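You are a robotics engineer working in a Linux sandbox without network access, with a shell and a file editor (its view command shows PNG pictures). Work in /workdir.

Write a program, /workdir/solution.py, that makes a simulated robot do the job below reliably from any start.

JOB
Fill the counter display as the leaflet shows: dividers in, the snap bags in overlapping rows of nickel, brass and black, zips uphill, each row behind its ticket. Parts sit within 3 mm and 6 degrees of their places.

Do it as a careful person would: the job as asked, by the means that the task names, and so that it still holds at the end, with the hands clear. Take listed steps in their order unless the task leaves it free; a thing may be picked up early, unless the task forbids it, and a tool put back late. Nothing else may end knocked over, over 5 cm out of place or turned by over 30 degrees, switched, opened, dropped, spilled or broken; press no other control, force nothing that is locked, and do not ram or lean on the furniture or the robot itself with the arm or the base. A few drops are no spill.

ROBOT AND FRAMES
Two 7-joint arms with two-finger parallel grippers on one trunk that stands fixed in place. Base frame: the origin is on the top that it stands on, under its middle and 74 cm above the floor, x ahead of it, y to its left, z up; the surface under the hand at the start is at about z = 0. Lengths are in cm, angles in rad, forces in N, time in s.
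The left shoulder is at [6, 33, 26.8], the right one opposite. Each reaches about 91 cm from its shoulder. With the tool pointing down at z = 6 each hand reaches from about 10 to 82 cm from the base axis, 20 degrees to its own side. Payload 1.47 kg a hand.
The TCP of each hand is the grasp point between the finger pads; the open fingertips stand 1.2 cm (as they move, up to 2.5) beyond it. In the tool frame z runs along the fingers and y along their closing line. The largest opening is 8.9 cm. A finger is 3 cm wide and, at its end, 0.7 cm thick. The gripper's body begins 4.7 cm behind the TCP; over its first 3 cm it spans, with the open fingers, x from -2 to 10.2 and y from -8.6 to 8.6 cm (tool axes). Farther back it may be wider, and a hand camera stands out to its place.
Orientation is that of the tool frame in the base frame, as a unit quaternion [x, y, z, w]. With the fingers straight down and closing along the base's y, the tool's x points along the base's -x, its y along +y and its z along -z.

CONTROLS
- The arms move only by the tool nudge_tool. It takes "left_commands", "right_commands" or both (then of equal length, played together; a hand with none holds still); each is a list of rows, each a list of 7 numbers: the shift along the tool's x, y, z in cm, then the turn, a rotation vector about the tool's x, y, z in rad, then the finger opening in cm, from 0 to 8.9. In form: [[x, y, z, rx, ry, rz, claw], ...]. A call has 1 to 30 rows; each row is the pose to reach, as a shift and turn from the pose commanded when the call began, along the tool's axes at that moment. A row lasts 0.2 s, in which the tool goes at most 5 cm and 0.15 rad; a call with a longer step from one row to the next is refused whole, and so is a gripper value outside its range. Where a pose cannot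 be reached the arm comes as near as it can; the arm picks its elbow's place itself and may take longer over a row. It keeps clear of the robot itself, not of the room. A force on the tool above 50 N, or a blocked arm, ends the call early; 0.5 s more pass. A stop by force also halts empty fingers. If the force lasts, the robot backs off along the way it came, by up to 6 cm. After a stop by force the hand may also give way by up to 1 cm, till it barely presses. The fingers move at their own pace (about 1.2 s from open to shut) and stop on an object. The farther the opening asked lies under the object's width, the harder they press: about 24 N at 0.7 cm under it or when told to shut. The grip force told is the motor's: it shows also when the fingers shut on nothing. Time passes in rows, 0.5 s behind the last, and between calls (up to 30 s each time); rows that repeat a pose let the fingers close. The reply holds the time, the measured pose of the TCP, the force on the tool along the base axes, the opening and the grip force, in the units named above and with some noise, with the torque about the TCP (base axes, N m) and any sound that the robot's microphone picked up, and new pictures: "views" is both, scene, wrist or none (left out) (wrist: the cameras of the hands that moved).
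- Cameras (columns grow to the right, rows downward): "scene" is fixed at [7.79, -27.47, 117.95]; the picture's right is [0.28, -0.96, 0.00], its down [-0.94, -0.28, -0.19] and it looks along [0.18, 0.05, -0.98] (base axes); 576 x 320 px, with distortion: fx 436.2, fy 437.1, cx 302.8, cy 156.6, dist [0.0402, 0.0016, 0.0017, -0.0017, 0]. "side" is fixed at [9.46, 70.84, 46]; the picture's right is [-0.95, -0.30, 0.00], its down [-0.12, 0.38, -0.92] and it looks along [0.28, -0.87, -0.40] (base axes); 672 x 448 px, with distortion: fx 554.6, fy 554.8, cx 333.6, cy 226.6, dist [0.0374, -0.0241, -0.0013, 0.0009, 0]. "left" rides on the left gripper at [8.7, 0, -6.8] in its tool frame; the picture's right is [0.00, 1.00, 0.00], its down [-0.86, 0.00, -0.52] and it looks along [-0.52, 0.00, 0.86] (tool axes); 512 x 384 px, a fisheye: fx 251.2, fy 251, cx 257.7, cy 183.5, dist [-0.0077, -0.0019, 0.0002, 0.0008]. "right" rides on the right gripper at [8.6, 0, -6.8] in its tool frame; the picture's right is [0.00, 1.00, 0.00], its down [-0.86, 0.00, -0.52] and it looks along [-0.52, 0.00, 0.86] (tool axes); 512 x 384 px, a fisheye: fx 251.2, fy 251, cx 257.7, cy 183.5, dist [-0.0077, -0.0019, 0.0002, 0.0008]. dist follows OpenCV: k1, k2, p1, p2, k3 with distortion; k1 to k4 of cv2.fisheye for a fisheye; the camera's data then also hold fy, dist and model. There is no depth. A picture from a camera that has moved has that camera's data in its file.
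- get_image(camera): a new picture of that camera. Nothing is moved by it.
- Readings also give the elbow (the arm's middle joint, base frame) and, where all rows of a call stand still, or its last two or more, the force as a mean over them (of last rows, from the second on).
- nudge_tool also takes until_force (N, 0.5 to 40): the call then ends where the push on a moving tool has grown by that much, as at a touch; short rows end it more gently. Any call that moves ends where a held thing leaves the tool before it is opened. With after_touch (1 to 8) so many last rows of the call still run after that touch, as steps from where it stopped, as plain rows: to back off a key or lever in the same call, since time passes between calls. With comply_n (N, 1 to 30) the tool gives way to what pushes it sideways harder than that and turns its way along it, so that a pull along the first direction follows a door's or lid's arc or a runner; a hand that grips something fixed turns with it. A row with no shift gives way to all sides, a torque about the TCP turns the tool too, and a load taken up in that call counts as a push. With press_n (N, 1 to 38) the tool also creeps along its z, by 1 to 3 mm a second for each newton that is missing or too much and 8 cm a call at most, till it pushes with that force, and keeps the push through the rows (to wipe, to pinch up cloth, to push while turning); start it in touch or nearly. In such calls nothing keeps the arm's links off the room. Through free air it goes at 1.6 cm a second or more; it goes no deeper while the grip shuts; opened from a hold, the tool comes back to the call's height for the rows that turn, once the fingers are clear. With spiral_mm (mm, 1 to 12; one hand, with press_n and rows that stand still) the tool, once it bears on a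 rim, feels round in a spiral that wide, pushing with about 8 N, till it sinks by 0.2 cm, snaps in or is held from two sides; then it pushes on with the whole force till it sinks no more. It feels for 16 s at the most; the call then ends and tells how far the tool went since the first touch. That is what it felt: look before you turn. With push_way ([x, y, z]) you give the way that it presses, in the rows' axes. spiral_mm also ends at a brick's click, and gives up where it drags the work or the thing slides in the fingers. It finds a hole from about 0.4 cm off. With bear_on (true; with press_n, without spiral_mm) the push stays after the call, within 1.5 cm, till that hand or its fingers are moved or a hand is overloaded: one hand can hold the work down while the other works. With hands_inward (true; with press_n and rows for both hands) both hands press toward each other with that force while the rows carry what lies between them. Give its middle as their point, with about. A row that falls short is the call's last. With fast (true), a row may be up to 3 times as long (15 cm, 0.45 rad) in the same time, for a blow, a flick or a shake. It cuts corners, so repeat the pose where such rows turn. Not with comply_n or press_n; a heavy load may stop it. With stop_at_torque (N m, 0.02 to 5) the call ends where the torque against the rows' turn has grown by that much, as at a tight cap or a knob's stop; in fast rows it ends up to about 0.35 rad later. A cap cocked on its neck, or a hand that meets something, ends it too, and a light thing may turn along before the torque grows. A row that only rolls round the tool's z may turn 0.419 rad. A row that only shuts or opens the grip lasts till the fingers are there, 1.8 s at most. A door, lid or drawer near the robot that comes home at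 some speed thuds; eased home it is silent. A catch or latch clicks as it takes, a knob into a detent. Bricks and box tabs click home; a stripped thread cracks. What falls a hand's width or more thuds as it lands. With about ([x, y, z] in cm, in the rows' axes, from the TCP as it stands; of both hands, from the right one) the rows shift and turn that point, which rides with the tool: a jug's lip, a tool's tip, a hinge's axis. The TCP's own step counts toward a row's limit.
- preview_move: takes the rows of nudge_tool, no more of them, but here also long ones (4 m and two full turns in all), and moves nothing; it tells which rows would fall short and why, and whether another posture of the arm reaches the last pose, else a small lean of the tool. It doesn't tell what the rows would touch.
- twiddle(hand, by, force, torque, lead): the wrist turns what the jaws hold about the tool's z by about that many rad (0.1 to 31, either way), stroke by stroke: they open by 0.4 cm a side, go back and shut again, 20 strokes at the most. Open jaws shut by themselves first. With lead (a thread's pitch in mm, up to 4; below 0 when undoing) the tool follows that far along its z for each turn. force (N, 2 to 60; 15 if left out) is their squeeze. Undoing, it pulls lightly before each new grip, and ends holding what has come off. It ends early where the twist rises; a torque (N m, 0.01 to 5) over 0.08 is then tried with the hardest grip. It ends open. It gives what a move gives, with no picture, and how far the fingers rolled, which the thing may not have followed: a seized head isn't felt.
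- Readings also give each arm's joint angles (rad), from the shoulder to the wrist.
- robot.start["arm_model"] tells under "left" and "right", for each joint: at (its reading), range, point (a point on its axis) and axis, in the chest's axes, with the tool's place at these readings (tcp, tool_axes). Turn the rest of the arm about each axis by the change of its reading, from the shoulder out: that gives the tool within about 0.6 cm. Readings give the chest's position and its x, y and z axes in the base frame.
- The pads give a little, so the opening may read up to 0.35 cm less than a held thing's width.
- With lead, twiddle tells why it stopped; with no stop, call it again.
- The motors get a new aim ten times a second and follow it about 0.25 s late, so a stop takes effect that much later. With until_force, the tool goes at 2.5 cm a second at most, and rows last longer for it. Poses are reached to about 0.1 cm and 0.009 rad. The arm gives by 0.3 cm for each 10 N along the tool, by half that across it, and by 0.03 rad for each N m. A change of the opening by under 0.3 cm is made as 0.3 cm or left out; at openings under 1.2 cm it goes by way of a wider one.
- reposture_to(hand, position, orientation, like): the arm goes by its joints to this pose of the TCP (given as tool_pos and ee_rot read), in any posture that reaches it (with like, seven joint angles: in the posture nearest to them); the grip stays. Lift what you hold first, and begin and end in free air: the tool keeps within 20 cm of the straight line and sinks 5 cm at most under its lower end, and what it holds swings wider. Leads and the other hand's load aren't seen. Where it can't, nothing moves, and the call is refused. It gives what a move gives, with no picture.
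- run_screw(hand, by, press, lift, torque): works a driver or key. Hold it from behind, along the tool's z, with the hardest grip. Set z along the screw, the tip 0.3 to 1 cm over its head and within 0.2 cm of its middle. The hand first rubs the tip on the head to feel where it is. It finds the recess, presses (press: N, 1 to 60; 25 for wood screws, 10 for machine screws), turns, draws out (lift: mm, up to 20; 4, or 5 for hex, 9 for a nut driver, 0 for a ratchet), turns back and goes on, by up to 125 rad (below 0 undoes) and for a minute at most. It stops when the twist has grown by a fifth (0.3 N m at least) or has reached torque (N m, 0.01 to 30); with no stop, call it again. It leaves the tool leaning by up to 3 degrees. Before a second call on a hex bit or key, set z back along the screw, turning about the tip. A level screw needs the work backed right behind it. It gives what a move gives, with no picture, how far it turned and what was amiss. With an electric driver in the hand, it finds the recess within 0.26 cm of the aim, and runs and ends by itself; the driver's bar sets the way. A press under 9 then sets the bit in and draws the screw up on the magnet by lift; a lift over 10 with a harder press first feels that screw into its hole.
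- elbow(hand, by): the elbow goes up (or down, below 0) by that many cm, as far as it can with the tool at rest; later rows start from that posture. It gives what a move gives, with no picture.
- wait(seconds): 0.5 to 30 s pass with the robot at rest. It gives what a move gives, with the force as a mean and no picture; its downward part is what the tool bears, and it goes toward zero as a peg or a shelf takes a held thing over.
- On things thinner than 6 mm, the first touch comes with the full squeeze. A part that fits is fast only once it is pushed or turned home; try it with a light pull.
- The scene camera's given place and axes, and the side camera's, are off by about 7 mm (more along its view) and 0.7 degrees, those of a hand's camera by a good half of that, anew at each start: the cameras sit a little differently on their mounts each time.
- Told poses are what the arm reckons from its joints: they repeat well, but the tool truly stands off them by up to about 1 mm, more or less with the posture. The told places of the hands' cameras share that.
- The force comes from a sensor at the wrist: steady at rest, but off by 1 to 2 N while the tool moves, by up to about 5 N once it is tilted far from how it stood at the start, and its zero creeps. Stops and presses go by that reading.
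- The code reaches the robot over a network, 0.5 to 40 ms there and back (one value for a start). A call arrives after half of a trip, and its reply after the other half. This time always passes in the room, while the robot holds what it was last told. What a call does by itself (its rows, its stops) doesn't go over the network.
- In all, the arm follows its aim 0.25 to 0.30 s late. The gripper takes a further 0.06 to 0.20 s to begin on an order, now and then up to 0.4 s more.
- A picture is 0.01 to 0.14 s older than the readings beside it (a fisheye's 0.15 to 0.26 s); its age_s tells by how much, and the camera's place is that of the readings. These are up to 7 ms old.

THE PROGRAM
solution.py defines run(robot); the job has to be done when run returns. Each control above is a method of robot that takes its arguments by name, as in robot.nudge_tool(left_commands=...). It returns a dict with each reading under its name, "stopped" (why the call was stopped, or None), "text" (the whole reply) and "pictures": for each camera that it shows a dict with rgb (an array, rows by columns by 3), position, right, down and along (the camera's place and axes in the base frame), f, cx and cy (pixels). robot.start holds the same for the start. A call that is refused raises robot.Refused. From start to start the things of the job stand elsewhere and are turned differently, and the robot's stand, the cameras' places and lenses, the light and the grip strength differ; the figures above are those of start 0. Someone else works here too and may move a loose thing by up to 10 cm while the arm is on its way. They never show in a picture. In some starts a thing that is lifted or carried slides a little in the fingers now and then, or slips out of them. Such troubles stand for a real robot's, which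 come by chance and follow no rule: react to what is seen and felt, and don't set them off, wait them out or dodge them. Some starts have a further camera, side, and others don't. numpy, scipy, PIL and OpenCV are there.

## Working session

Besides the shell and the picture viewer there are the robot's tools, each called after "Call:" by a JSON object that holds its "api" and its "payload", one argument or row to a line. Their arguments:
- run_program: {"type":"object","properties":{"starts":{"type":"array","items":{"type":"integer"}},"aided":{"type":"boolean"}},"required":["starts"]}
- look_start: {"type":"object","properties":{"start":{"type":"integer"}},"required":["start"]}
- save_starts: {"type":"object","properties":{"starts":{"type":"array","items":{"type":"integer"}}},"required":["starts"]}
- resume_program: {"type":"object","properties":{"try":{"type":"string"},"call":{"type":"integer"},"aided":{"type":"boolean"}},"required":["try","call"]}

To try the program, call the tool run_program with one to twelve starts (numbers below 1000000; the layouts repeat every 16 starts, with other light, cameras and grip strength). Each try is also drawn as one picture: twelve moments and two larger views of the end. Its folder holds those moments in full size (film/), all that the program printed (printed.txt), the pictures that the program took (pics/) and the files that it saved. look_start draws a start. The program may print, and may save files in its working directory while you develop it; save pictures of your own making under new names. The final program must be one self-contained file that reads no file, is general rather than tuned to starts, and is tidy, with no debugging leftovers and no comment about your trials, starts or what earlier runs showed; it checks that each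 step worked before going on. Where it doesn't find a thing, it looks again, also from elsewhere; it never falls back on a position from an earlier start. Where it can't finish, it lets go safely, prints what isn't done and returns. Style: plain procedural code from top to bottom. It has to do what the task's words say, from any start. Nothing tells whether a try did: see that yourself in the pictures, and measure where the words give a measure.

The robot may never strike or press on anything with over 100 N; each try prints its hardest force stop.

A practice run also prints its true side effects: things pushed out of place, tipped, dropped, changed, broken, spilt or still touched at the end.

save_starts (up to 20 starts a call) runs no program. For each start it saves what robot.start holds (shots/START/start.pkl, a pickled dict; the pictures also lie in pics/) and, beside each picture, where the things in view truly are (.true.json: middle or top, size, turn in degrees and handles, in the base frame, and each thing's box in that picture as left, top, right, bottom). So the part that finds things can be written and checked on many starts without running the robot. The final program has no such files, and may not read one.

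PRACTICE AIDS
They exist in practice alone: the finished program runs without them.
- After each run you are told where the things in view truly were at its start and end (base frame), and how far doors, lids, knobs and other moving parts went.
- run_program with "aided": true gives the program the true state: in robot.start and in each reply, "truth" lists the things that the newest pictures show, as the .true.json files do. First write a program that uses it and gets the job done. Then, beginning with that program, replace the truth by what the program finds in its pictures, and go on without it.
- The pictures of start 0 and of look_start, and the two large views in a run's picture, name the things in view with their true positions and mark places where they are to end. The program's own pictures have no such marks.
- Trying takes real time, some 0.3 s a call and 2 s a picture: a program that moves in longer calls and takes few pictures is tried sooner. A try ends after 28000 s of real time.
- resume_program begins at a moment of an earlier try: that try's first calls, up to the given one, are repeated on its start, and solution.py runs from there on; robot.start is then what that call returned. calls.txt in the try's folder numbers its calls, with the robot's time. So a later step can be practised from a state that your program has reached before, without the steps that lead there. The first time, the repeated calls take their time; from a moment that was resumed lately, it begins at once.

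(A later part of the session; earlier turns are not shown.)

```bash
cd /workdir; cat dev/x_tmp.py; cat dev/rec.sh; cat dev/dbg.py; ls runs | grep 039
```

```text
# dev harness: drop parts on purpose (in motion), let the program recover
_lift = lift
DROP = {'on': False}
def lift(st, hand):
    if not DROP['on']: return _lift(st, hand)
    DROP['on'] = False
    rng = DROP['rng']; shut = st['gap'][hand]; robot = st['robot']
    _lift(st, hand); here = st['aim'][hand]
    way = (st['display'][0] - here[0]) * [1, 1, 0]
    far = rng.choice(FAR)
    if far:
        goal = shifted(here, way * far + [rng.normal() * 2, rng.normal() * 2, 2])
        if can_slide(st, hand, goal): slide(st, hand, goal)
        here = st['aim'][hand]
    way = turn(Z, rng.normal() * 0.5) @ way / np.linalg.norm(way)
    step, k = rng.uniform(1.0, 3.0), rng.integers(1, 4); n = k + 3
    if far: step /= 3
    goal = here[0] + way * step * n + Z * rng.uniform(0, 1), turn(Z, rng.uniform(-0.09, 0.09) * n * min(1, step / 1.5)) @ here[1]
    rows, _ = rows_to(st, hand, goal, step * 1.01)
    for r in rows[min(k, len(rows) - 1):]: r[6] = shut + 1.5
    note('DROP', st['load']['name'], far, step, k, len(rows))
    st['now'] = robot.nudge_tool(**{hand + '_commands': rows}); st['aim'][hand] = pose_now(st, hand)
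    st['now'] = robot.nudge_tool(**{hand + '_commands': [[0, 0, 0, 0, 0, 0, shut + 1.5]]})
    settle(st, hand, robot.nudge_tool(**{hand + '_commands': [[0, 0, 0, 0, 0, 0, shut]]}), pose_now(st, hand))
def go(st, part, spots, drop=True):
    DROP['on'] = drop
    try:
        fill(st, part, spots); note('RECOVERED', part['name'], part['failures']) if drop else 0
    except Setback as reason: note('GAVE UP', reason)
def run(robot):
    st = begin(robot); watch(st)
    DROP['rng'] = rng = np.random.default_rng(int(abs(robot.start['pictures']['scene']['position'][0] * 1000 + robot.start['left_tool_pos'][1] * 77)))
    try:
        survey(st)
        if MODE == 'plates':
            go(st, divider(), divider_spots(st)); go(st, divider(), divider_spots(st), False)
            for finish in ("brass", "black", "nickel"): go(st, ticket(str(finish)), ticket_spots(str(finish)))
        else:
            for _ in range(2): go(st, divider(), divider_spots(st), False)
            chosen = rng.permutation(9)[:3]
            for k, (tier, finish) in enumerate((t, f) for t in (2, 1, 0) for f in FINISHES):
                if k <= chosen.max(): go(st, bag(finish, tier), [(0, bag_spot(finish, tier))], k in chosen)
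    except Setback as reason: note('GAVE UP', reason)
    finally:
        finish_log(st)
MOST_FAILURES = 10
MODE, FAR = 'bags', [0, 0.4, 0.8, 1.0]
#!/bin/bash
for d in /workdir/runs/$1*; do echo "== $d"; grep -E "DROP|SETBACK|RECOV|GAVE|fallen \[|drag \[|pinch|hand-over|insert failed|STOP rep|stands" $d/notes.txt | sed -E 's/ +/ /g; s/ up \[[^]]*\]//; s/SETBACK the //; s/([0-9]\.[0-9]{2})[0-9]+/\1/g; s/^\[([0-9]+)\|[0-9]+\]/\1/' | cut -c1-${2:-120}; done


import pickle, time
np.set_printoptions(suppress=True, linewidth=220, precision=2, floatmode='fixed')
LOG = []; TR = {'last': [], 'all': {}, 'st': None}; OUT = []
def note(*a):
    st = TR['st']
    OUT.append('[%d|%.0f] ' % (len(LOG) - 1, st['now']['time_s'] if st else 0) + ' '.join(str(x) for x in a))
    open('notes.txt', 'a').write(OUT[-1] + '\n')
def truth_pose(t):
    return flat_pose(*t['centre'][:2], np.radians(t['yaw']), t['centre'][2])
def _match(part):
    key = {'divider': 'row divider', 'bag': '%s snap bag' % part['finish'], 'ticket': '%s ticket' % part['finish']}[part['kind']]
    return [t for t in TR['last'] if t['name'] == key]
def truth_error(part, pose):
    T = _match(part)
    if not T: return ''
    t = min(T, key=lambda t: apart(t['centre'], pose[0])); P = truth_pose(t)
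    if part['kind'] == 'divider': P = turned(P, np.pi / 2)
    d = chain(invert(P), pose)
    return 'err %s %.1f' % (d[0][:2], np.degrees(wrap(yaw_of(d[1]), np.pi)))
def truth_in_display(part, spot):
    T = _match(part); D = [t for t in TR['last'] if t['name'] == 'counter display']
    if not T or not D: return ''
    D = level(truth_pose(D[0]))
    if abs(wrap(yaw_of(D[1]) - yaw_of(TR['st']['display'][1]))) < 0.02: D = flat_pose(*D[0][:2], yaw_of(TR['st']['display'][1]))
    t = min(T, key=lambda t: apart(apply(invert(D), t['centre']), spot[0])); d = chain(invert(D), truth_pose(t))
    return '%s yaw %.0f tilt %s' % (d[0], np.degrees(yaw_of(d[1])), t['tilt'])
def truth_held(part, expected):
    T = _match(part)
    if not T: return ''
    mid = apply(expected, {'divider': [0, 0, 2.7], 'ticket': [0, 0, 2.2], 'bag': [0, 1.0, 0.9]}[part['kind']])
    t = min(T, key=lambda t: np.linalg.norm(np.array(t['centre']) - mid))
    return '%s tilt %s' % ((np.array(t['centre']) - mid) @ expected[1], t['tilt'])
def watch(st):
    TR['st'] = st; robot = st['robot']; TR['t0'] = time.time()
    def wrapm(name):
        f = getattr(robot, name)
        def g(**k):
            try: r = f(**k)
            except robot.Refused as e:
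                note('REFUSED', name, str(e)[:60], joints_now(st, k['hand']) if 'hand' in k else '', np.array(k.get('like', [])), np.array(k.get('position', []))); raise
            if r.get('stopped') and 'as was asked' not in r['stopped']: note('STOP', name, r['stopped'][:200])
            for l in r.get('text', '').split('\n'):
                if ('short' in l and name != 'preview_move') or 'sound' in l.lower() or 'hear' in l.lower(): note('TEXT', l[:200])
            if name == 'get_image' and 'truth' in r: TR['last'] = r['truth']
            return r
        setattr(robot, name, g)
    for n in ('nudge_tool', 'reposture_to', 'get_image', 'wait', 'preview_move'): wrapm(n)
_snap = snap
def snap(st, hand):
    v = _snap(st, hand)
    LOG.append(dict(view={k: x for k, x in v.items()}, truth=TR['last'], told_tool=pose_now(st, hand), t=st['now']['time_s'], joints=joints_now(st, hand), display=st.get('display')))
    return v
def finish_log(st):
    keep = {k: v for k, v in st.items() if k not in ('robot', 'now', 'views', 'view')}
    pickle.dump(LOG, open('log.pkl', 'wb')); pickle.dump(keep, open('st.pkl', 'wb'))
    print('real %.0f s, %d pictures, %d done' % (time.time() - TR['t0'], len(LOG), len(st['done'])))
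def after_slip(st, part):
    hand = st['working']
    note('SLIP', part['name'], 'tool', pose_now(st, hand)[0], 'lifts', len(st['emptied']))
    st['robot'].wait(seconds=1.0)
    for cam in ('scene', hand):
        r = st['robot'].get_image(camera=cam)
        note('   after', cam, [(t['name'], t['centre'], t['yaw'], t['tilt']) for t in r.get('truth', []) if part['name'].split()[-1] in t['name'] and (part['finish'] or '') in t['name']])
def restore(robot, run, done, hand='right', gap=0.0, emptied=None):
    st = pickle.load(open('/workdir/runs/%s/st.pkl' % run, 'rb')); L = pickle.load(open('/workdir/runs/%s/log.pkl' % run, 'rb'))
    fresh = lambda p: divider() if p['kind'] == 'divider' else ticket(p['finish']) if p['kind'] == 'ticket' else bag(p['finish'])
    st.update(robot=robot, now=robot.start, load=None, refused=[], falls=[], working=hand, done=[(fresh(p), s) for p, s in st['done'][:done]],
              emptied=[(fresh(p), s) for p, s in st['emptied'][:done if emptied is None else emptied]])
    st['aim'] = {h: pose_now(st, h) for h in HANDS}; st['gap'][hand] = gap; st['stand'] = stand_solids(st)
    st['display'] = [e for e in L if e['t'] <= robot.start['time_s'] + 6][-1]['display']
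    st['views'] = [remount({k: v for k, v in e['view'].items() if k != 'layers'}, st['mount'][e['view']['hand']]) for e in L[:7]]
    watch(st)
    return st
def truth_list(part):
    return [(t['centre'], t['yaw'], t['tilt']) for t in _match(part)]
def truth_snap(st, hand, part):
    st['robot'].get_image(camera=hand)
    return truth_list(part)
039_start139
039_start140
039_start141
039_start142
039_start143
039_start144
039_start147
039_start152
```

```bash
cd /workdir; for s in 140 152; do echo "=== $s"; grep -E "DROP|stray|pinch|misfit|SETBACK|RESULT|flap|drag|relay" runs/039_start$s/notes.txt | cut -c1-220; done
```

```text
=== 140
[17|116]   flap -0.001 0.046 shine 0.81
[20|142]   misfit 0.60 [0.35 0.55 0.00] [-0.00  0.00  2.00] TRUE [-8.15  6.59  3.20] yaw -0 tilt 22
[21|147]   flap 0.005 0.054 shine 0.84
[24|173]   misfit 0.48 [0.00 0.70 0.00] [-0.00  0.00 -1.00] TRUE [0.07 6.61 3.20] yaw -0 tilt 22
[25|178]   flap 0.002 0.073 shine 0.44
[26|195] DROP black bag 0.0 1.3424018911932787 3 6
[26|198] SETBACK the black bag slipped out of the fingers
[27|204]   stray? ['0.82 (14,-11)', '0.84 (12,-5)']
[29|218]   stray level 0.96 [11.85 -5.26  0.60] 93.0 [([12.8, -5.1, 0.9], -87.0, 1), ([41.5, 16.9, 0.9], -64.0, 1), ([23.6, -44.9, 0.9], -97.0, 1)]
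[30|226]   flap 0.010 0.080 shine 0.46
[33|258]   misfit 0.54 [0.20 0.10 0.00] [0.00 0.00 3.00] TRUE [8.27 6.54 3.20] yaw -0 tilt 22
[34|261]   flap -0.002 0.046 shine 1.02
[37|287]   misfit 0.45 [-0.20  0.50  0.00] [-0.00 -0.00  1.00] TRUE [-8.15  0.78  3.20] yaw -0 tilt 22
[38|292]   flap 0.005 0.029 shine 0.95
[39|308] SETBACK the fingers missed the brass bag
[40|310]   flap -0.004 0.046 shine 0.88
[41|322] DROP brass bag 0.0 2.192587085929624 2 5
[41|325] SETBACK the brass bag slipped out of the fingers
[42|329]   stray? ['0.63 (34,5)']
[44|337]   stray level 0.95 [33.85  5.30  1.00] 70.0 [([32.4, -17.3, 3.2], 87.0, 22), ([34.9, 5.1, 0.9], 73.0, 179), ([19.0, -31.6, 0.9], 68.0, 1)]
[45|340]   flap -0.004 0.049 shine 0.73
[48|371]   misfit 0.56 [0.00 1.05 0.00] [-0.00  0.00  1.00] TRUE [0.06 0.80 3.20] yaw 180 tilt 158
[49|375]   flap 0.008 0.038 shine 0.38
[52|404]   misfit 0.50 [0.15 0.10 0.00] [ 0.00 -0.00  2.00] TRUE [8.17 0.81 3.20] yaw 1 tilt 22
[53|407]   flap 0.008 0.076 shine 1.05
[56|433]   misfit 0.46 [0.30 0.35 0.00] [-0.00 -0.00  1.00] TRUE [-8.26 -5.02  3.20] yaw -0 tilt 22
[57|438]   flap 0.061 0.004 shine 0.77
[57|451] SETBACK the right hand can't get there
[58|457]   flap 0.057 0.003 shine 0.80
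[58|477]   drag [2.49 6.01 0.00] [0.07 0.07 0.03] [-0.3, 0.1, -0.4]
[58|482]   dragged [ 2.61  5.95 -0.05] [-0.7, -1.0, 7.4]
[59|488]   flap 0.061 -0.065 shine 0.72
[59|495] SETBACK the right hand can't get there
[60|501]   flap 0.077 -0.041 shine 0.77
[60|516]   drag [0.00 6.50 0.00] [ 0.01 -0.04  0.03] [-0.5, 0.2, -1.1]
[60|521]   dragged [ 0.01  6.49 -0.04] [-1.2, -1.8, 6.5]
[61|526]   flap 0.044 -0.026 shine 0.86
[64|558]   misfit 0.65 [-0.10  0.60 -0.00] [ 0.00 -0.00 -3.00] TRUE [ 0.05 -5.00  3.20] yaw -0 tilt 22
[65|562]   flap -0.006 0.036 shine 0.36
[66|580] DROP black bag 0.8 0.8977004909231674 1 5
[66|584] SETBACK the black bag slipped out of the fingers
[67|589]   stray? ['0.60 (32,-18)']
[69|600]   stray level 0.74 [ 32.15 -18.30   5.80] 87.0 [([32.8, -9.2, 3.2], 87.0, 22), ([38.6, -9.5, 3.2], 87.0, 22), ([33.5, -18.3, 5.0], -94.0, 4)]
[69|610]   pinched 0.00 4.77 15.4 [0.0, 0.2, -0.7]
[70|633]   flap 0.046 0.018 shine 0.45
[73|667]   misfit 0.54 [0.05 0.00 0.00] [0.00 0.00 3.00] TRUE [ 8.16 -5.01  3.20] yaw -0 tilt 22
=== 152
[17|131]   flap 0.007 0.060 shine 1.13
[18|144] SETBACK the fingers missed the nickel bag
[20|149]   flap 0.007 0.101 shine 1.09
[23|179]   misfit 0.68 [0.25 0.60 0.00] [ 0.00 -0.00  2.00] TRUE [-8.33  6.53  3.20] yaw 0 tilt 22
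[24|183]   flap 0.008 0.054 shine 0.80
[27|212]   misfit 0.53 [0.00 0.70 0.00] [ 0.00 -0.00  1.00] TRUE [-0.15  6.60  3.20] yaw 0 tilt 22
[28|217]   flap 0.006 0.072 shine 0.41
[31|248]   misfit 0.71 [-0.25  0.55  0.00] [ 0.00 -0.00 -3.00] TRUE [8.06 6.57 3.20] yaw 0 tilt 23
[33|261]   flap 0.005 0.065 shine 1.02
[34|273] DROP nickel bag 0.0 1.5100476778483993 3 6
[34|277] SETBACK the nickel bag slipped out of the fingers
[35|282]   stray? ['0.85 (21,-4)', '0.16 (39,8)', '0.13 (24,9)']
[37|289]   stray level 0.97 [20.37 -3.92  1.00] 126.0 [([21.2, -3.3, 0.9], -56.0, 1), ([40.8, 8.6, 0.9], -74.0, 1), ([43.5, -12.7, 3.2], -91.0, 22)]
[38|294]   flap 0.001 0.063 shine 0.95
[41|324]   misfit 0.45 [-0.20  0.45  0.00] [ 0.00 -0.00  1.00] TRUE [-8.22  0.83  3.20] yaw -1 tilt 23
[42|328]   flap -0.004 0.059 shine 0.86
[45|361]   misfit 0.61 [-0.10  0.70 -0.00] [ 0.00 -0.00  2.00] TRUE [-0.02  0.80  3.20] yaw 0 tilt 22
[46|366]   flap 0.006 0.083 shine 0.51
[49|396]   misfit 0.48 [-0.30  0.50 -0.00] [-0.00  0.00  2.00] TRUE [8.19 0.77 3.20] yaw 0 tilt 22
[51|410]   flap -0.001 0.055 shine 0.96
[54|441]   misfit 0.46 [0.40 0.25 0.00] [0.00 0.00 1.00] TRUE [-8.19 -4.99  3.20] yaw -1 tilt 22
[55|445]   flap 0.003 0.069 shine 1.09
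[60|497] DROP brass bag 0.4 0.9126658523633506 2 5
[60|500] SETBACK the brass bag slipped out of the fingers
[61|514]   stray? ['0.89 (22,-2)']
[63|523]   stray level 0.95 [22.60 -2.19  0.60] 81.0 [([23.5, -2.0, 0.9], 84.0, 179), ([43.3, -20.9, 3.2], -91.0, 22), ([37.5, -20.9, 3.2], -91.0, 22)]
[64|526]   flap 0.008 0.049 shine 0.82
[67|556]   misfit 0.64 [0.00 0.85 0.00] [-0.00 -0.00 -1.00] TRUE [-0.12 -5.00  3.20] yaw 180 tilt 158
[68|560]   flap -0.010 0.081 shine 0.43
[69|575] DROP black bag 1.0 0.9254265725820169 2 5
[69|579] SETBACK the black bag slipped out of the fingers
[70|583]   stray? ['0.63 (21,-21)', '0.28 (24,-20)']
[72|590]   stray level 0.91 [ 20.02 -20.77   1.00] 97.0 [([21.0, -20.6, 1.2], -82.0, 7), ([37.3, -29.1, 3.2], -91.0, 22), ([43.1, -29.1, 3.2], -91.0, 22)]
[73|595]   flap 0.005 0.005 shine 0.45
[74|597]   flap 0.003 -0.032 shine 0.48
[75|604]   flap -0.002 0.001 shine 0.39
[76|610]   flap -0.001 -0.154 shine 0.43
[78|621]   stray? ['0.64 (21,-21)', '0.28 (24,-20)']
[80|628]   stray level 0.91 [ 19.92 -20.78   1.00] 100.0 [([21.0, -20.6, 1.2], -82.0, 7), ([37.3, -29.1, 3.2], -91.0, 22), ([43.1, -29.1, 3.2], -91.0, 22)]
[81|633]   flap 0.002 0.006 shine 0.44
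[82|635]   flap 0.005 -0.070 shine 0.47
[83|641]   flap 0.004 -0.032 shine 0.45
[84|648]   flap 0.001 -0.120 shine 0.42
[85|654]   stray? ['0.60 (21,-21)', '0.21 (24,-21)']
[87|661]   stray level 0.91 [ 19.98 -20.80   1.00] 100.0 [([21.0, -20.6, 1.2], -82.0, 7), ([37.3, -29.1, 3.2], -91.0, 22), ([43.1, -29.1, 3.2], -91.0, 22)]
[88|666]   flap 0.002 -0.009 shine 0.41
[89|668]   flap 0.001 -0.112 shine 0.42
[90|676]   flap 0.001 -0.024 shine 0.39
[91|682]   flap 0.005 -0.039 shine 0.42
[92|688]   stray? ['0.59 (21,-21)', '0.24 (47,-19)']
[94|696]   stray level 0.92 [ 20.07 -20.82   1.00] 97.0 [([21.0, -20.6, 1.2], -82.0, 7), ([37.3, -29.1, 3.2], -91.0, 22), ([43.1, -29.1, 3.2], -91.0, 22)]
[95|700]   flap 0.004 0.010 shine 0.43
[96|703]   flap 0.001 -0.059 shine 0.48
[97|709]   flap 0.005 -0.006 shine 0.41
[98|715]   flap -0.000 -0.058 shine 0.41
[100|724]   flap -0.000 -0.005 shine 0.46
[101|727]   flap 0.004 -0.038 shine 0.45
[102|733]   flap 0.006 -0.020 shine 0.40
[103|739]   flap -0.003 -0.058 shine 0.44
[111|770]   flap 0.005 0.011 shine 0.46
[112|772]   flap 0.004 -0.113 shine 0.48
[113|780]   flap 0.004 -0.009 shine 0.42
[114|786]   flap 0.004 -0.100 shine 0.45
```

```bash
cd /workdir; for s in 139 141 144; do echo "=== $s"; grep -E "DROP|stray l|pinch|SETBACK|RECOV|GAVE|drag|relay|STOP" runs/039_start$s/notes.txt | sed -E 's/ +/ /g' | cut -c1-170; done
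```

```text
=== 139
[26|201] DROP black bag 1.0 0.6015821014049522 1 4
[26|204] SETBACK the black bag slipped out of the fingers
[29|216] stray level 0.81 [ 27.43 -19.39 2.20] 94.0 [([28.0, -19.1, 3.2], -85.0, 22), ([42.9, 18.4, 0.9], -57.0, 1), ([13.6, -48.2, 0.9], -70.0, 1)]
[29|227] pinch missed 0.00 4.29 [0.5, 0.0, 0.4]
[29|230] SETBACK the fingers missed the black bag
[32|239] stray level 0.83 [ 27.32 -19.37 2.20] 94.0 [([28.0, -19.1, 3.2], -85.0, 22), ([42.9, 18.4, 0.9], -57.0, 1), ([13.6, -48.2, 0.9], -70.0, 1)]
[32|248] pinch missed 0.00 4.29 [0.5, 0.0, 0.3]
[32|250] SETBACK the fingers missed the black bag
[35|266] stray level 0.83 [ 27.21 -19.29 2.60] 94.0 [([28.0, -19.1, 3.2], -85.0, 22), ([42.9, 18.4, 0.9], -57.0, 1), ([13.6, -48.2, 0.9], -70.0, 1)]
[35|276] pinch missed 0.00 4.29 [0.1, 0.0, 0.1]
[35|279] SETBACK the fingers missed the black bag
[38|288] stray level 0.85 [ 27.21 -19.29 2.20] 97.0 [([28.0, -19.1, 3.2], -85.0, 22), ([42.9, 18.4, 0.9], -57.0, 1), ([13.6, -48.2, 0.9], -70.0, 1)]
[38|296] pinch missed 0.00 4.29 [0.2, 0.0, 0.3]
[38|299] SETBACK the fingers missed the black bag
[41|315] stray level 0.84 [ 27.27 -19.27 1.80] 97.0 [([28.0, -19.1, 3.2], -85.0, 22), ([42.9, 18.4, 0.9], -57.0, 1), ([13.6, -48.2, 0.9], -70.0, 1)]
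[41|324] pinch missed 0.00 4.29 [0.3, 0.3, 0.0]
[41|327] SETBACK the fingers missed the black bag
[44|337] stray level 0.84 [ 27.29 -19.34 2.60] 94.0 [([28.0, -19.1, 3.2], -85.0, 22), ([42.9, 18.4, 0.9], -57.0, 1), ([13.6, -48.2, 0.9], -70.0, 1)]
[44|345] pinch missed 0.00 4.29 [0.6, 0.2, -0.1]
[44|348] SETBACK the fingers missed the black bag
[47|363] stray level 0.84 [ 27.39 -19.32 2.20] 94.0 [([28.0, -19.1, 3.2], -85.0, 22), ([42.9, 18.4, 0.9], -57.0, 1), ([13.6, -48.2, 0.9], -70.0, 1)]
[47|371] pinch missed 0.00 4.29 [0.7, 0.3, 0.1]
[47|374] SETBACK the fingers missed the black bag
[50|389] stray level 0.86 [ 27.25 -19.31 2.60] 97.0 [([28.0, -19.1, 3.2], -85.0, 22), ([42.9, 18.4, 0.9], -57.0, 1), ([13.6, -48.2, 0.9], -70.0, 1)]
[50|400] pinch missed 0.00 4.29 [0.5, 0.2, -0.1]
[50|402] SETBACK the fingers missed the black bag
[53|412] stray level 0.84 [ 27.15 -19.32 2.60] 94.0 [([28.0, -19.1, 3.2], -85.0, 22), ([42.9, 18.4, 0.9], -57.0, 1), ([13.6, -48.2, 0.9], -70.0, 1)]
[53|422] pinch missed 0.00 4.29 [0.4, 0.3, 0.0]
[53|425] SETBACK the fingers missed the black bag
[53|425] GAVE UP no black bag can be found and brought to its place
[59|480] DROP brass bag 1.0 0.5411150506485762 2 6
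[59|483] SETBACK the brass bag slipped out of the fingers
[62|499] stray level 0.80 [ 23.30 -20.27 3.00] 40.0 [([18.3, 18.3, 0.9], 33.0, 1), ([33.9, -19.4, 3.2], -85.0, 22), ([23.4, -21.4, 3.8], -145.0, 24)]
[62|512] pinched 1.14 4.52 4.1 [-0.7, 0.5, 1.8]
[62|512] STOP nudge_tool stopped in row 4 (right hand): the held thing left the tool; the commanded pose is now the measured one
[62|514] SETBACK the brass bag slipped out of the fingers
[65|530] stray level 0.88 [ 23.55 -19.87 3.40] 21.0 [([18.3, 18.3, 0.9], 33.0, 1), ([33.9, -19.4, 3.2], -85.0, 22), ([23.7, -20.8, 3.8], -155.0, 11)]
[65|542] pinched 0.78 4.55 5.7 [1.1, 0.0, 4.2]
[65|542] STOP nudge_tool stopped in row 3 (right hand): the held thing left the tool; the commanded pose is now the measured one
[65|543] SETBACK the brass bag slipped out of the fingers
[68|556] stray level 0.75 [ 23.53 -20.14 3.00] 33.0 [([18.3, 18.3, 0.9], 33.0, 1), ([33.9, -19.4, 3.2], -85.0, 22), ([23.6, -21.0, 3.8], -153.0, 21)]
[68|570] pinch missed 1.21 4.46 [0.0, 0.7, 2.7]
[68|573] SETBACK the fingers missed the brass bag
[71|587] stray level 0.85 [ 23.30 -20.04 3.00] 33.0 [([18.3, 18.3, 0.9], 33.0, 1), ([33.9, -19.4, 3.2], -85.0, 22), ([23.4, -21.0, 3.8], -155.0, 19)]
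[71|599] STOP nudge_tool stopped in row 1 (right hand): the held thing left the tool; the commanded pose is now the measured one
[71|601] pinch missed 1.20 4.39 [0.5, 0.1, 0.5]
[71|604] SETBACK the fingers missed the brass bag
[74|618] stray level 0.81 [ 23.39 -19.83 3.40] 40.0 [([18.3, 18.3, 0.9], 33.0, 1), ([33.9, -19.4, 3.2], -85.0, 22), ([23.7, -20.8, 3.9], -141.0, 27)]
[74|631] pinched 0.83 4.49 3.5 [0.1, 0.1, 3.0]
[74|631] STOP nudge_tool stopped in row 3 (right hand): the held thing left the tool; the commanded pose is now the measured one
[74|632] SETBACK the brass bag slipped out of the fingers
[77|648] stray level 0.88 [ 23.85 -19.65 3.40] 30.0 [([18.3, 18.3, 0.9], 33.0, 1), ([33.9, -19.4, 3.2], -85.0, 22), ([24.1, -20.5, 3.8], -155.0, 10)]
[77|660] pinched 1.17 4.52 4.4 [0.0, -0.2, 3.5]
[77|660] STOP nudge_tool stopped in row 3 (right hand): the held thing left the tool; the commanded pose is now the measured one
[77|661] SETBACK the brass bag slipped out of the fingers
[80|679] stray level 0.85 [ 28.35 -14.66 3.80] 54.0 [([18.3, 18.3, 0.9], 33.0, 1), ([37.2, -17.4, 3.2], -94.0, 22), ([29.0, -15.3, 4.2], -129.0, 12)]
[80|687] pinch missed 0.00 4.29 [0.6, 0.5, -0.1]
[80|690] SETBACK the fingers missed the brass bag
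[83|704] stray level 0.84 [ 28.29 -14.71 3.80] 57.0 [([18.3, 18.3, 0.9], 33.0, 1), ([37.2, -17.4, 3.2], -94.0, 22), ([29.0, -15.3, 4.2], -129.0, 12)]
[83|714] pinch missed 0.00 4.29 [0.6, 0.2, -0.1]
[83|717] SETBACK the fingers missed the brass bag
[86|728] stray level 0.86 [ 28.32 -14.70 3.80] 56.0 [([18.3, 18.3, 0.9], 33.0, 1), ([37.2, -17.4, 3.2], -94.0, 22), ([29.0, -15.3, 4.2], -129.0, 12)]
[86|735] pinch missed 0.00 4.22 [0.5, 0.5, -0.1]
[86|738] SETBACK the fingers missed the brass bag
[86|738] GAVE UP no brass bag can be found and brought to its place
[98|854] SETBACK something is in the way of the brass bag
[101|957] stray level 0.87 [18.81 17.32 1.00] 40.0 [([18.3, 18.3, 0.9], 37.0, 1), ([37.2, -17.4, 3.2], -94.0, 22), ([28.6, -16.6, 4.1], -121.0, 11)]
[104|1002] SETBACK something is in the way of the brass bag
[107|1097] stray level 0.84 [18.72 17.41 1.00] 49.0 [([18.2, 18.3, 0.9], 42.0, 1), ([37.2, -17.4, 3.2], -94.0, 22), ([28.6, -16.7, 4.1], -118.0, 12)]
[110|1134] SETBACK something is in the way of the brass bag
[113|1237] stray level 0.83 [18.90 17.44 1.00] 46.0 [([18.1, 18.2, 0.9], 44.0, 1), ([37.2, -17.4, 3.2], -94.0, 22), ([28.4, -16.8, 4.1], -116.0, 12)]
[114|1254] drag [-4.60 -4.60 0.00] [ 0.02 -0.02 0.04] [0.4, 0.5, 0.6]
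[114|1259] dragged [-4.46 -4.46 -0.03] [1.1, 1.1, 6.8]
[117|1296] SETBACK something is in the way of the brass bag
[120|1326] stray level 0.71 [14.41 12.80 0.20] 50.0 [([13.7, 13.7, 0.9], 46.0, 1), ([37.2, -17.4, 3.2], -94.0, 22), ([25.6, -15.9, 3.2], -94.0, 22)]
[123|1356] SETBACK something is in the way of the brass bag
[126|1385] stray level 0.70 [14.46 12.87 0.20] 50.0 [([13.6, 13.6, 0.9], 48.0, 1), ([37.2, -17.4, 3.2], -94.0, 22), ([25.7, -15.8, 3.2], -94.0, 22)]
[129|1416] SETBACK something is in the way of the brass bag
[132|1444] stray level 0.72 [14.18 12.74 0.20] 53.0 [([13.5, 13.6, 0.9], 48.0, 1), ([37.2, -17.4, 3.2], -94.0, 22), ([25.7, -15.8, 3.2], -94.0, 22)]
[133|1463] drag [2.49 6.01 0.00] [-0.02 -0.01 0.05] [0.5, -0.1, 1.0]
[133|1468] dragged [ 2.44 6.02 -0.01] [-0.4, -1.4, 6.2]
[136|1503] SETBACK something is in the way of the brass bag
[139|1550] stray level 0.90 [16.68 18.74 1.00] 53.0 [([15.9, 19.6, 0.9], 50.0, 1), ([37.2, -17.4, 3.2], -94.0, 22), ([25.6, -15.8, 3.2], -94.0, 23)]
[142|1586] SETBACK something is in the way of the brass bag
[142|1601] GAVE UP no brass bag can be found and brought to its place
[144|1625] DROP black bag 0.8 0.6642085675714035 2 6
[144|1628] SETBACK the black bag slipped out of the fingers
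[147|1640] stray level 0.64 [ 24.75 -24.43 2.20] 120.0 [([31.5, -15.7, 3.2], -94.0, 21), ([30.8, -25.1, 3.2], -94.0, 23), ([25.7, -24.1, 3.4], -65.0, 22)]
[147|1650] pinch missed 1.03 4.32 [0.4, -0.3, 0.1]
[147|1653] SETBACK the fingers missed the black bag
[150|1665] stray level 0.61 [ 24.66 -23.66 2.60] 107.0 [([31.5, -15.7, 3.2], -94.0, 21), ([30.8, -25.1, 3.2], -94.0, 23), ([25.6, -23.6, 3.4], -78.0, 22)]
[150|1672] pinch missed 0.00 4.36 [0.9, -0.9, 0.5]
[150|1675] SETBACK the fingers missed the black bag
[153|1692] stray level 0.67 [ 23.83 -23.19 3.00] 179.0 [([31.5, -15.7, 3.2], -94.0, 21), ([30.8, -25.1, 3.2], -94.0, 23), ([25.5, -23.6, 3.4], -82.0, 22)]
[153|1704] pinch missed 1.55 4.29 [0.7, 0.0, 2.4]
[153|1707] SETBACK the fingers missed the black bag
[156|1722] stray level 0.76 [ 23.73 -23.19 2.60] -3.0 [([31.5, -15.7, 3.2], -94.0, 21), ([30.8, -25.1, 3.2], -94.0, 23), ([25.2, -23.6, 3.2], -92.0, 22)]
[156|1733] pinch missed 1.27 4.36 [3.9, 1.4, 5.6]
[156|1736] SETBACK the fingers missed the black bag
[159|1750] stray level 0.76 [ 23.43 -22.99 2.20] -6.0 [([31.5, -15.7, 3.2], -94.0, 21), ([30.8, -25.1, 3.2], -94.0, 23), ([25.1, -23.6, 3.2], -94.0, 22)]
[159|1760] pinch missed 1.28 4.36 [2.7, -0.6, 5.7]
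[159|1764] SETBACK the fingers missed the black bag
[162|1777] stray level 0.77 [ 23.33 -23.09 2.20] -6.0 [([31.5, -15.7, 3.2], -94.0, 21), ([30.8, -25.1, 3.2], -94.0, 23), ([25.1, -23.6, 3.2], -94.0, 22)]
[162|1788] pinch missed 1.26 4.36 [2.0, 0.5, 5.3]
[162|1791] SETBACK the fingers missed the black bag
[165|1804] stray level 0.77 [ 23.43 -23.09 2.20] -6.0 [([31.5, -15.7, 3.2], -94.0, 21), ([30.8, -25.1, 3.2], -94.0, 23), ([25.1, -23.6, 3.2], -94.0, 22)]
[165|1814] pinch missed 1.29 4.39 [2.8, -0.1, 5.2]
[165|1818] SETBACK the fingers missed the black bag
[168|1830] stray level 0.77 [ 23.43 -23.09 2.20] -6.0 [([31.5, -15.7, 3.2], -94.0, 21), ([30.8, -25.1, 3.2], -94.0, 23), ([25.1, -23.6, 3.2], -94.0, 22)]
[168|1842] pinch missed 1.23 4.32 [3.0, 0.1, 6.3]
[168|1846] SETBACK the fingers missed the black bag
[171|1859] stray level 0.76 [ 23.33 -22.99 2.20] -6.0 [([31.5, -15.7, 3.2], -94.0, 21), ([30.8, -25.1, 3.2], -94.0, 23), ([25.1, -23.6, 3.2], -94.0, 22)]
[171|1870] pinch missed 1.25 4.32 [3.2, -0.4, 5.8]
[171|1874] SETBACK the fingers missed the black bag
[171|1874] GAVE UP no black bag can be found and brought to its place
=== 141
[18|143] SETBACK the fingers missed the nickel bag
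[29|244] DROP black bag 0.8 0.35555825249314726 2 5
[29|248] SETBACK the black bag slipped out of the fingers
[32|261] stray level 0.70 [ 26.29 -14.96 3.00] -6.0 [([11.0, 5.5, 0.9], -76.0, 1), ([28.0, -14.4, 3.2], -95.0, 23), ([20.2, -47.6, 0.9], -86.0, 1)]
[32|271] pinch missed 1.78 6.05 [-0.4, -0.4, 0.2]
[32|273] SETBACK the fingers missed the black bag
[35|285] stray level 0.68 [ 26.29 -14.66 2.60] -3.0 [([11.0, 5.5, 0.9], -76.0, 1), ([28.0, -14.4, 3.2], -95.0, 22), ([20.2, -47.6, 0.9], -86.0, 1)]
[35|295] pinch missed 2.20 6.01 [-0.2, -0.5, 0.0]
[35|296] SETBACK the fingers missed the black bag
[38|309] stray level 0.68 [ 26.49 -14.86 3.40] -6.0 [([11.0, 5.5, 0.9], -76.0, 1), ([28.0, -14.4, 3.2], -95.0, 22), ([20.2, -47.6, 0.9], -86.0, 1)]
[38|317] pinch missed 1.36 4.36 [0.6, -1.8, 4.8]
[38|320] SETBACK the fingers missed the black bag
[41|332] stray level 0.69 [ 26.79 -14.86 3.40] -6.0 [([11.0, 5.5, 0.9], -76.0, 1), ([28.0, -14.3, 3.2], -95.0, 22), ([20.2, -47.6, 0.9], -86.0, 1)]
[41|340] pinch missed 1.38 4.4 [0.4, -1.7, 4.4]
[41|344] SETBACK the fingers missed the black bag
[44|356] stray level 0.69 [ 26.79 -14.86 3.40] -6.0 [([11.0, 5.5, 0.9], -76.0, 1), ([28.0, -14.3, 3.2], -95.0, 22), ([20.2, -47.6, 0.9], -86.0, 1)]
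[44|364] pinch missed 1.41 4.36 [2.3, -0.7, 3.8]
[44|367] SETBACK the fingers missed the black bag
[47|380] stray level 0.69 [ 26.49 -14.86 3.40] -6.0 [([11.0, 5.5, 0.9], -76.0, 1), ([28.0, -14.2, 3.2], -95.0, 22), ([20.2, -47.6, 0.9], -86.0, 1)]
[47|388] pinch missed 1.42 4.31 [1.2, -0.7, 3.0]
[47|391] SETBACK the fingers missed the black bag
[50|403] stray level 0.69 [ 26.59 -14.86 3.40] -6.0 [([11.0, 5.5, 0.9], -76.0, 1), ([28.0, -14.2, 3.2], -95.0, 22), ([20.2, -47.6, 0.9], -86.0, 1)]
[50|414] pinch missed 1.36 4.36 [1.5, -0.9, 3.4]
[50|418] SETBACK the fingers missed the black bag
[53|430] stray level 0.69 [ 26.39 -14.56 2.60] 0.0 [([11.0, 5.5, 0.9], -76.0, 1), ([28.0, -14.2, 3.2], -95.0, 22), ([20.2, -47.6, 0.9], -86.0, 1)]
[53|439] pinch missed 2.16 6.05 [-0.3, -0.5, 0.0]
[53|441] SETBACK the fingers missed the black bag
[56|453] stray level 0.69 [ 26.29 -14.56 2.60] -3.0 [([11.0, 5.5, 0.9], -76.0, 1), ([28.0, -14.2, 3.2], -95.0, 22), ([20.2, -47.6, 0.9], -86.0, 1)]
[56|462] pinch missed 2.19 6.01 [-0.2, -0.4, -0.6]
[56|464] SETBACK the fingers missed the black bag
[56|464] GAVE UP no black bag can be found and brought to its place
[59|488] SETBACK something is in the way of the nickel bag
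[62|507] stray level 0.98 [21.73 -0.59 1.00] 70.0 [([22.7, -1.0, 0.9], -109.0, 1), ([44.9, 9.7, 0.9], -84.0, 1), ([33.9, -13.6, 3.2], -95.0, 22)]
[65|537] SETBACK something is in the way of the nickel bag
[68|557] stray level 0.98 [21.62 -0.62 1.00] 70.0 [([22.6, -1.1, 0.9], -109.0, 1), ([44.9, 9.7, 0.9], -84.0, 1), ([33.9, -13.6, 3.2], -95.0, 22)]
[71|586] SETBACK something is in the way of the nickel bag
[74|606] stray level 0.98 [21.57 -0.75 1.00] 70.0 [([22.5, -1.1, 0.9], -109.0, 1), ([44.9, 9.7, 0.9], -84.0, 1), ([33.9, -13.6, 3.2], -95.0, 22)]
[75|622] drag [6.50 0.00 0.00] [0.04 0.05 0.06] [-0.4, -0.2, 0.3]
[75|627] dragged [ 6.50 0.07 -0.05] [-2.5, -0.8, 6.9]
[78|653] SETBACK something is in the way of the nickel bag
[81|673] stray level 0.99 [27.79 -0.64 1.00] 70.0 [([28.8, -1.1, 0.9], -109.0, 1), ([44.9, 9.7, 0.9], -84.0, 1), ([33.9, -13.6, 3.2], -95.0, 22)]
[84|702] SETBACK something is in the way of the nickel bag
[87|721] stray level 0.98 [27.70 -0.68 1.00] 70.0 [([28.7, -1.2, 0.9], -110.0, 1), ([44.9, 9.7, 0.9], -84.0, 1), ([33.9, -13.6, 3.2], -95.0, 22)]
[90|750] SETBACK something is in the way of the nickel bag
[93|769] stray level 0.98 [27.68 -0.76 1.00] 70.0 [([28.6, -1.2, 0.9], -111.0, 1), ([44.9, 9.7, 0.9], -84.0, 1), ([33.9, -13.6, 3.2], -95.0, 22)]
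[95|787] drag [ 6.01 -2.49 0.00] [ 0.01 -0.03 0.05] [0.0, -0.8, -0.1]
[95|792] dragged [ 6.08 -2.36 -0.04] [-1.7, 0.2, 6.1]
[98|819] SETBACK something is in the way of the nickel bag
[101|839] stray level 0.98 [33.52 -3.38 1.00] 70.0 [([34.5, -3.8, 0.9], -111.0, 1), ([44.9, 9.7, 0.9], -84.0, 1), ([33.9, -13.6, 3.2], -95.0, 22)]
[104|868] SETBACK something is in the way of the nickel bag
[104|879] GAVE UP no nickel bag can be found and brought to its place
[106|908] DROP brass bag 0.8 0.5734626850657867 2 5
[106|912] SETBACK the brass bag slipped out of the fingers
[109|926] stray level 0.86 [ 19.45 -20.94 2.60] 44.0 [([23.8, 17.5, 0.9], -121.0, 1), ([33.2, -21.9, 3.2], -95.0, 22), ([20.0, -21.7, 3.4], -139.0, 6)]
[109|940] pinched -0.00 4.84 11.9 [0.8, -0.6, 3.0]
[110|980] drag [6.50 0.00 0.00] [ 0.05 -0.01 0.01] [-0.5, -1.0, 1.5]
[110|985] dragged [ 6.52 -0.03 -0.04] [-1.1, -0.5, 6.9]
[111|1001] drag [ 2.49 -6.01 0.00] [0.06 0.00 0.04] [0.1, -0.5, 0.5]
[111|1006] dragged [ 2.47 -5.97 -0.04] [-0.3, 1.5, 6.3]
[115|1042] RECOVERED brass bag 4
[117|1066] DROP black bag 0.4 0.580010410279099 2 6
[117|1070] SETBACK the black bag slipped out of the fingers
[120|1089] stray level 0.90 [13.57 -5.92 1.00] 106.0 [([14.4, -5.6, 0.9], -75.0, 1), ([28.0, -14.0, 3.2], -95.0, 22), ([19.9, -48.9, 0.9], -113.0, 1)]
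[124|1129] RECOVERED black bag 1
=== 144
[18|145] DROP nickel bag 0.0 1.5052496528923347 1 4
[18|148] SETBACK the nickel bag slipped out of the fingers
[21|161] stray level 0.99 [ 17.37 -53.67 0.60] 84.0 [([22.3, 0.0, 0.9], -80.0, 1), ([38.5, 9.4, 0.9], -94.0, 1), ([18.4, -53.9, 0.9], -97.0, 1)]
[25|195] RECOVERED nickel bag 1
[27|215] DROP brass bag 0.4 0.9408018320706724 2 5
[27|218] SETBACK the brass bag slipped out of the fingers
[30|230] stray level 0.80 [ 27.68 -12.42 1.80] 107.0 [([24.5, 18.8, 0.9], -117.0, 1), ([28.0, -12.4, 3.2], -80.0, 21), ([25.9, -40.8, 0.9], 90.0, 1)]
[30|241] pinch missed 0.00 4.33 [-0.7, -0.2, -0.3]
[30|244] SETBACK the fingers missed the brass bag
[33|254] stray level 0.79 [ 27.58 -12.53 1.40] 103.0 [([24.5, 18.8, 0.9], -117.0, 1), ([28.0, -12.4, 3.2], -80.0, 21), ([25.9, -40.8, 0.9], 90.0, 1)]
[38|290] RECOVERED brass bag 2
[45|359] SETBACK something is in the way of the nickel bag
[48|379] stray level 0.98 [21.27 -0.45 1.00] 97.0 [([22.3, -0.1, 0.9], -81.0, 1), ([38.5, 9.4, 0.9], -94.0, 1), ([33.6, -10.5, 3.2], -79.0, 21)]
[51|408] SETBACK something is in the way of the nickel bag
[54|428] stray level 0.98 [21.24 -0.46 1.40] 100.0 [([22.2, -0.2, 0.9], -81.0, 1), ([38.5, 9.4, 0.9], -94.0, 1), ([33.6, -10.5, 3.2], -79.0, 21)]
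[57|457] SETBACK something is in the way of the nickel bag
[60|477] stray level 0.99 [21.26 -0.49 1.00] 97.0 [([22.2, -0.2, 0.9], -82.0, 1), ([38.5, 9.4, 0.9], -94.0, 1), ([33.6, -10.5, 3.2], -79.0, 21)]
[61|493] drag [6.50 0.00 0.00] [-0.02 0.04 0.02] [-0.4, -0.6, 0.4]
[61|498] dragged [ 6.53 0.05 -0.03] [-2.1, -1.3, 5.6]
[64|525] SETBACK something is in the way of the nickel bag
[67|544] stray level 0.99 [27.51 -0.62 1.00] 97.0 [([28.5, -0.3, 0.9], -82.0, 1), ([38.5, 9.4, 0.9], -94.0, 1), ([33.6, -10.6, 3.2], -79.0, 21)]
[70|574] SETBACK something is in the way of the nickel bag
[73|594] stray level 0.99 [27.51 -0.74 1.00] 97.0 [([28.5, -0.4, 0.9], -82.0, 1), ([38.5, 9.4, 0.9], -94.0, 1), ([33.6, -10.6, 3.2], -79.0, 21)]
[76|624] SETBACK something is in the way of the nickel bag
[79|644] stray level 0.98 [27.43 -0.80 1.00] 97.0 [([28.4, -0.5, 0.9], -82.0, 1), ([38.5, 9.4, 0.9], -94.0, 1), ([33.6, -10.6, 3.2], -79.0, 21)]
[80|660] drag [6.50 0.00 0.00] [0.01 0.02 0.01] [-0.4, -0.8, 0.1]
[80|665] dragged [ 6.48 0.08 -0.06] [-1.8, -0.2, 6.6]
[83|692] SETBACK something is in the way of the nickel bag
[86|712] stray level 0.99 [33.88 -0.87 0.60] 97.0 [([34.8, -0.5, 0.9], -82.0, 1), ([38.5, 9.4, 0.9], -94.0, 1), ([33.5, -10.6, 3.2], -79.0, 21)]
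[89|743] SETBACK something is in the way of the nickel bag
[89|753] GAVE UP no nickel bag can be found and brought to its place
[95|802] DROP black bag 0.0 2.2912628970798408 3 6
[95|806] SETBACK the black bag slipped out of the fingers
[98|822] stray level 0.98 [37.40 8.73 1.00] 93.0 [([36.5, -26.8, 3.2], -80.0, 22), ([36.7, 14.7, 0.9], -90.0, 1), ([19.7, -47.4, 0.9], -93.0, 1)]
[103|865] RECOVERED black bag 1
```

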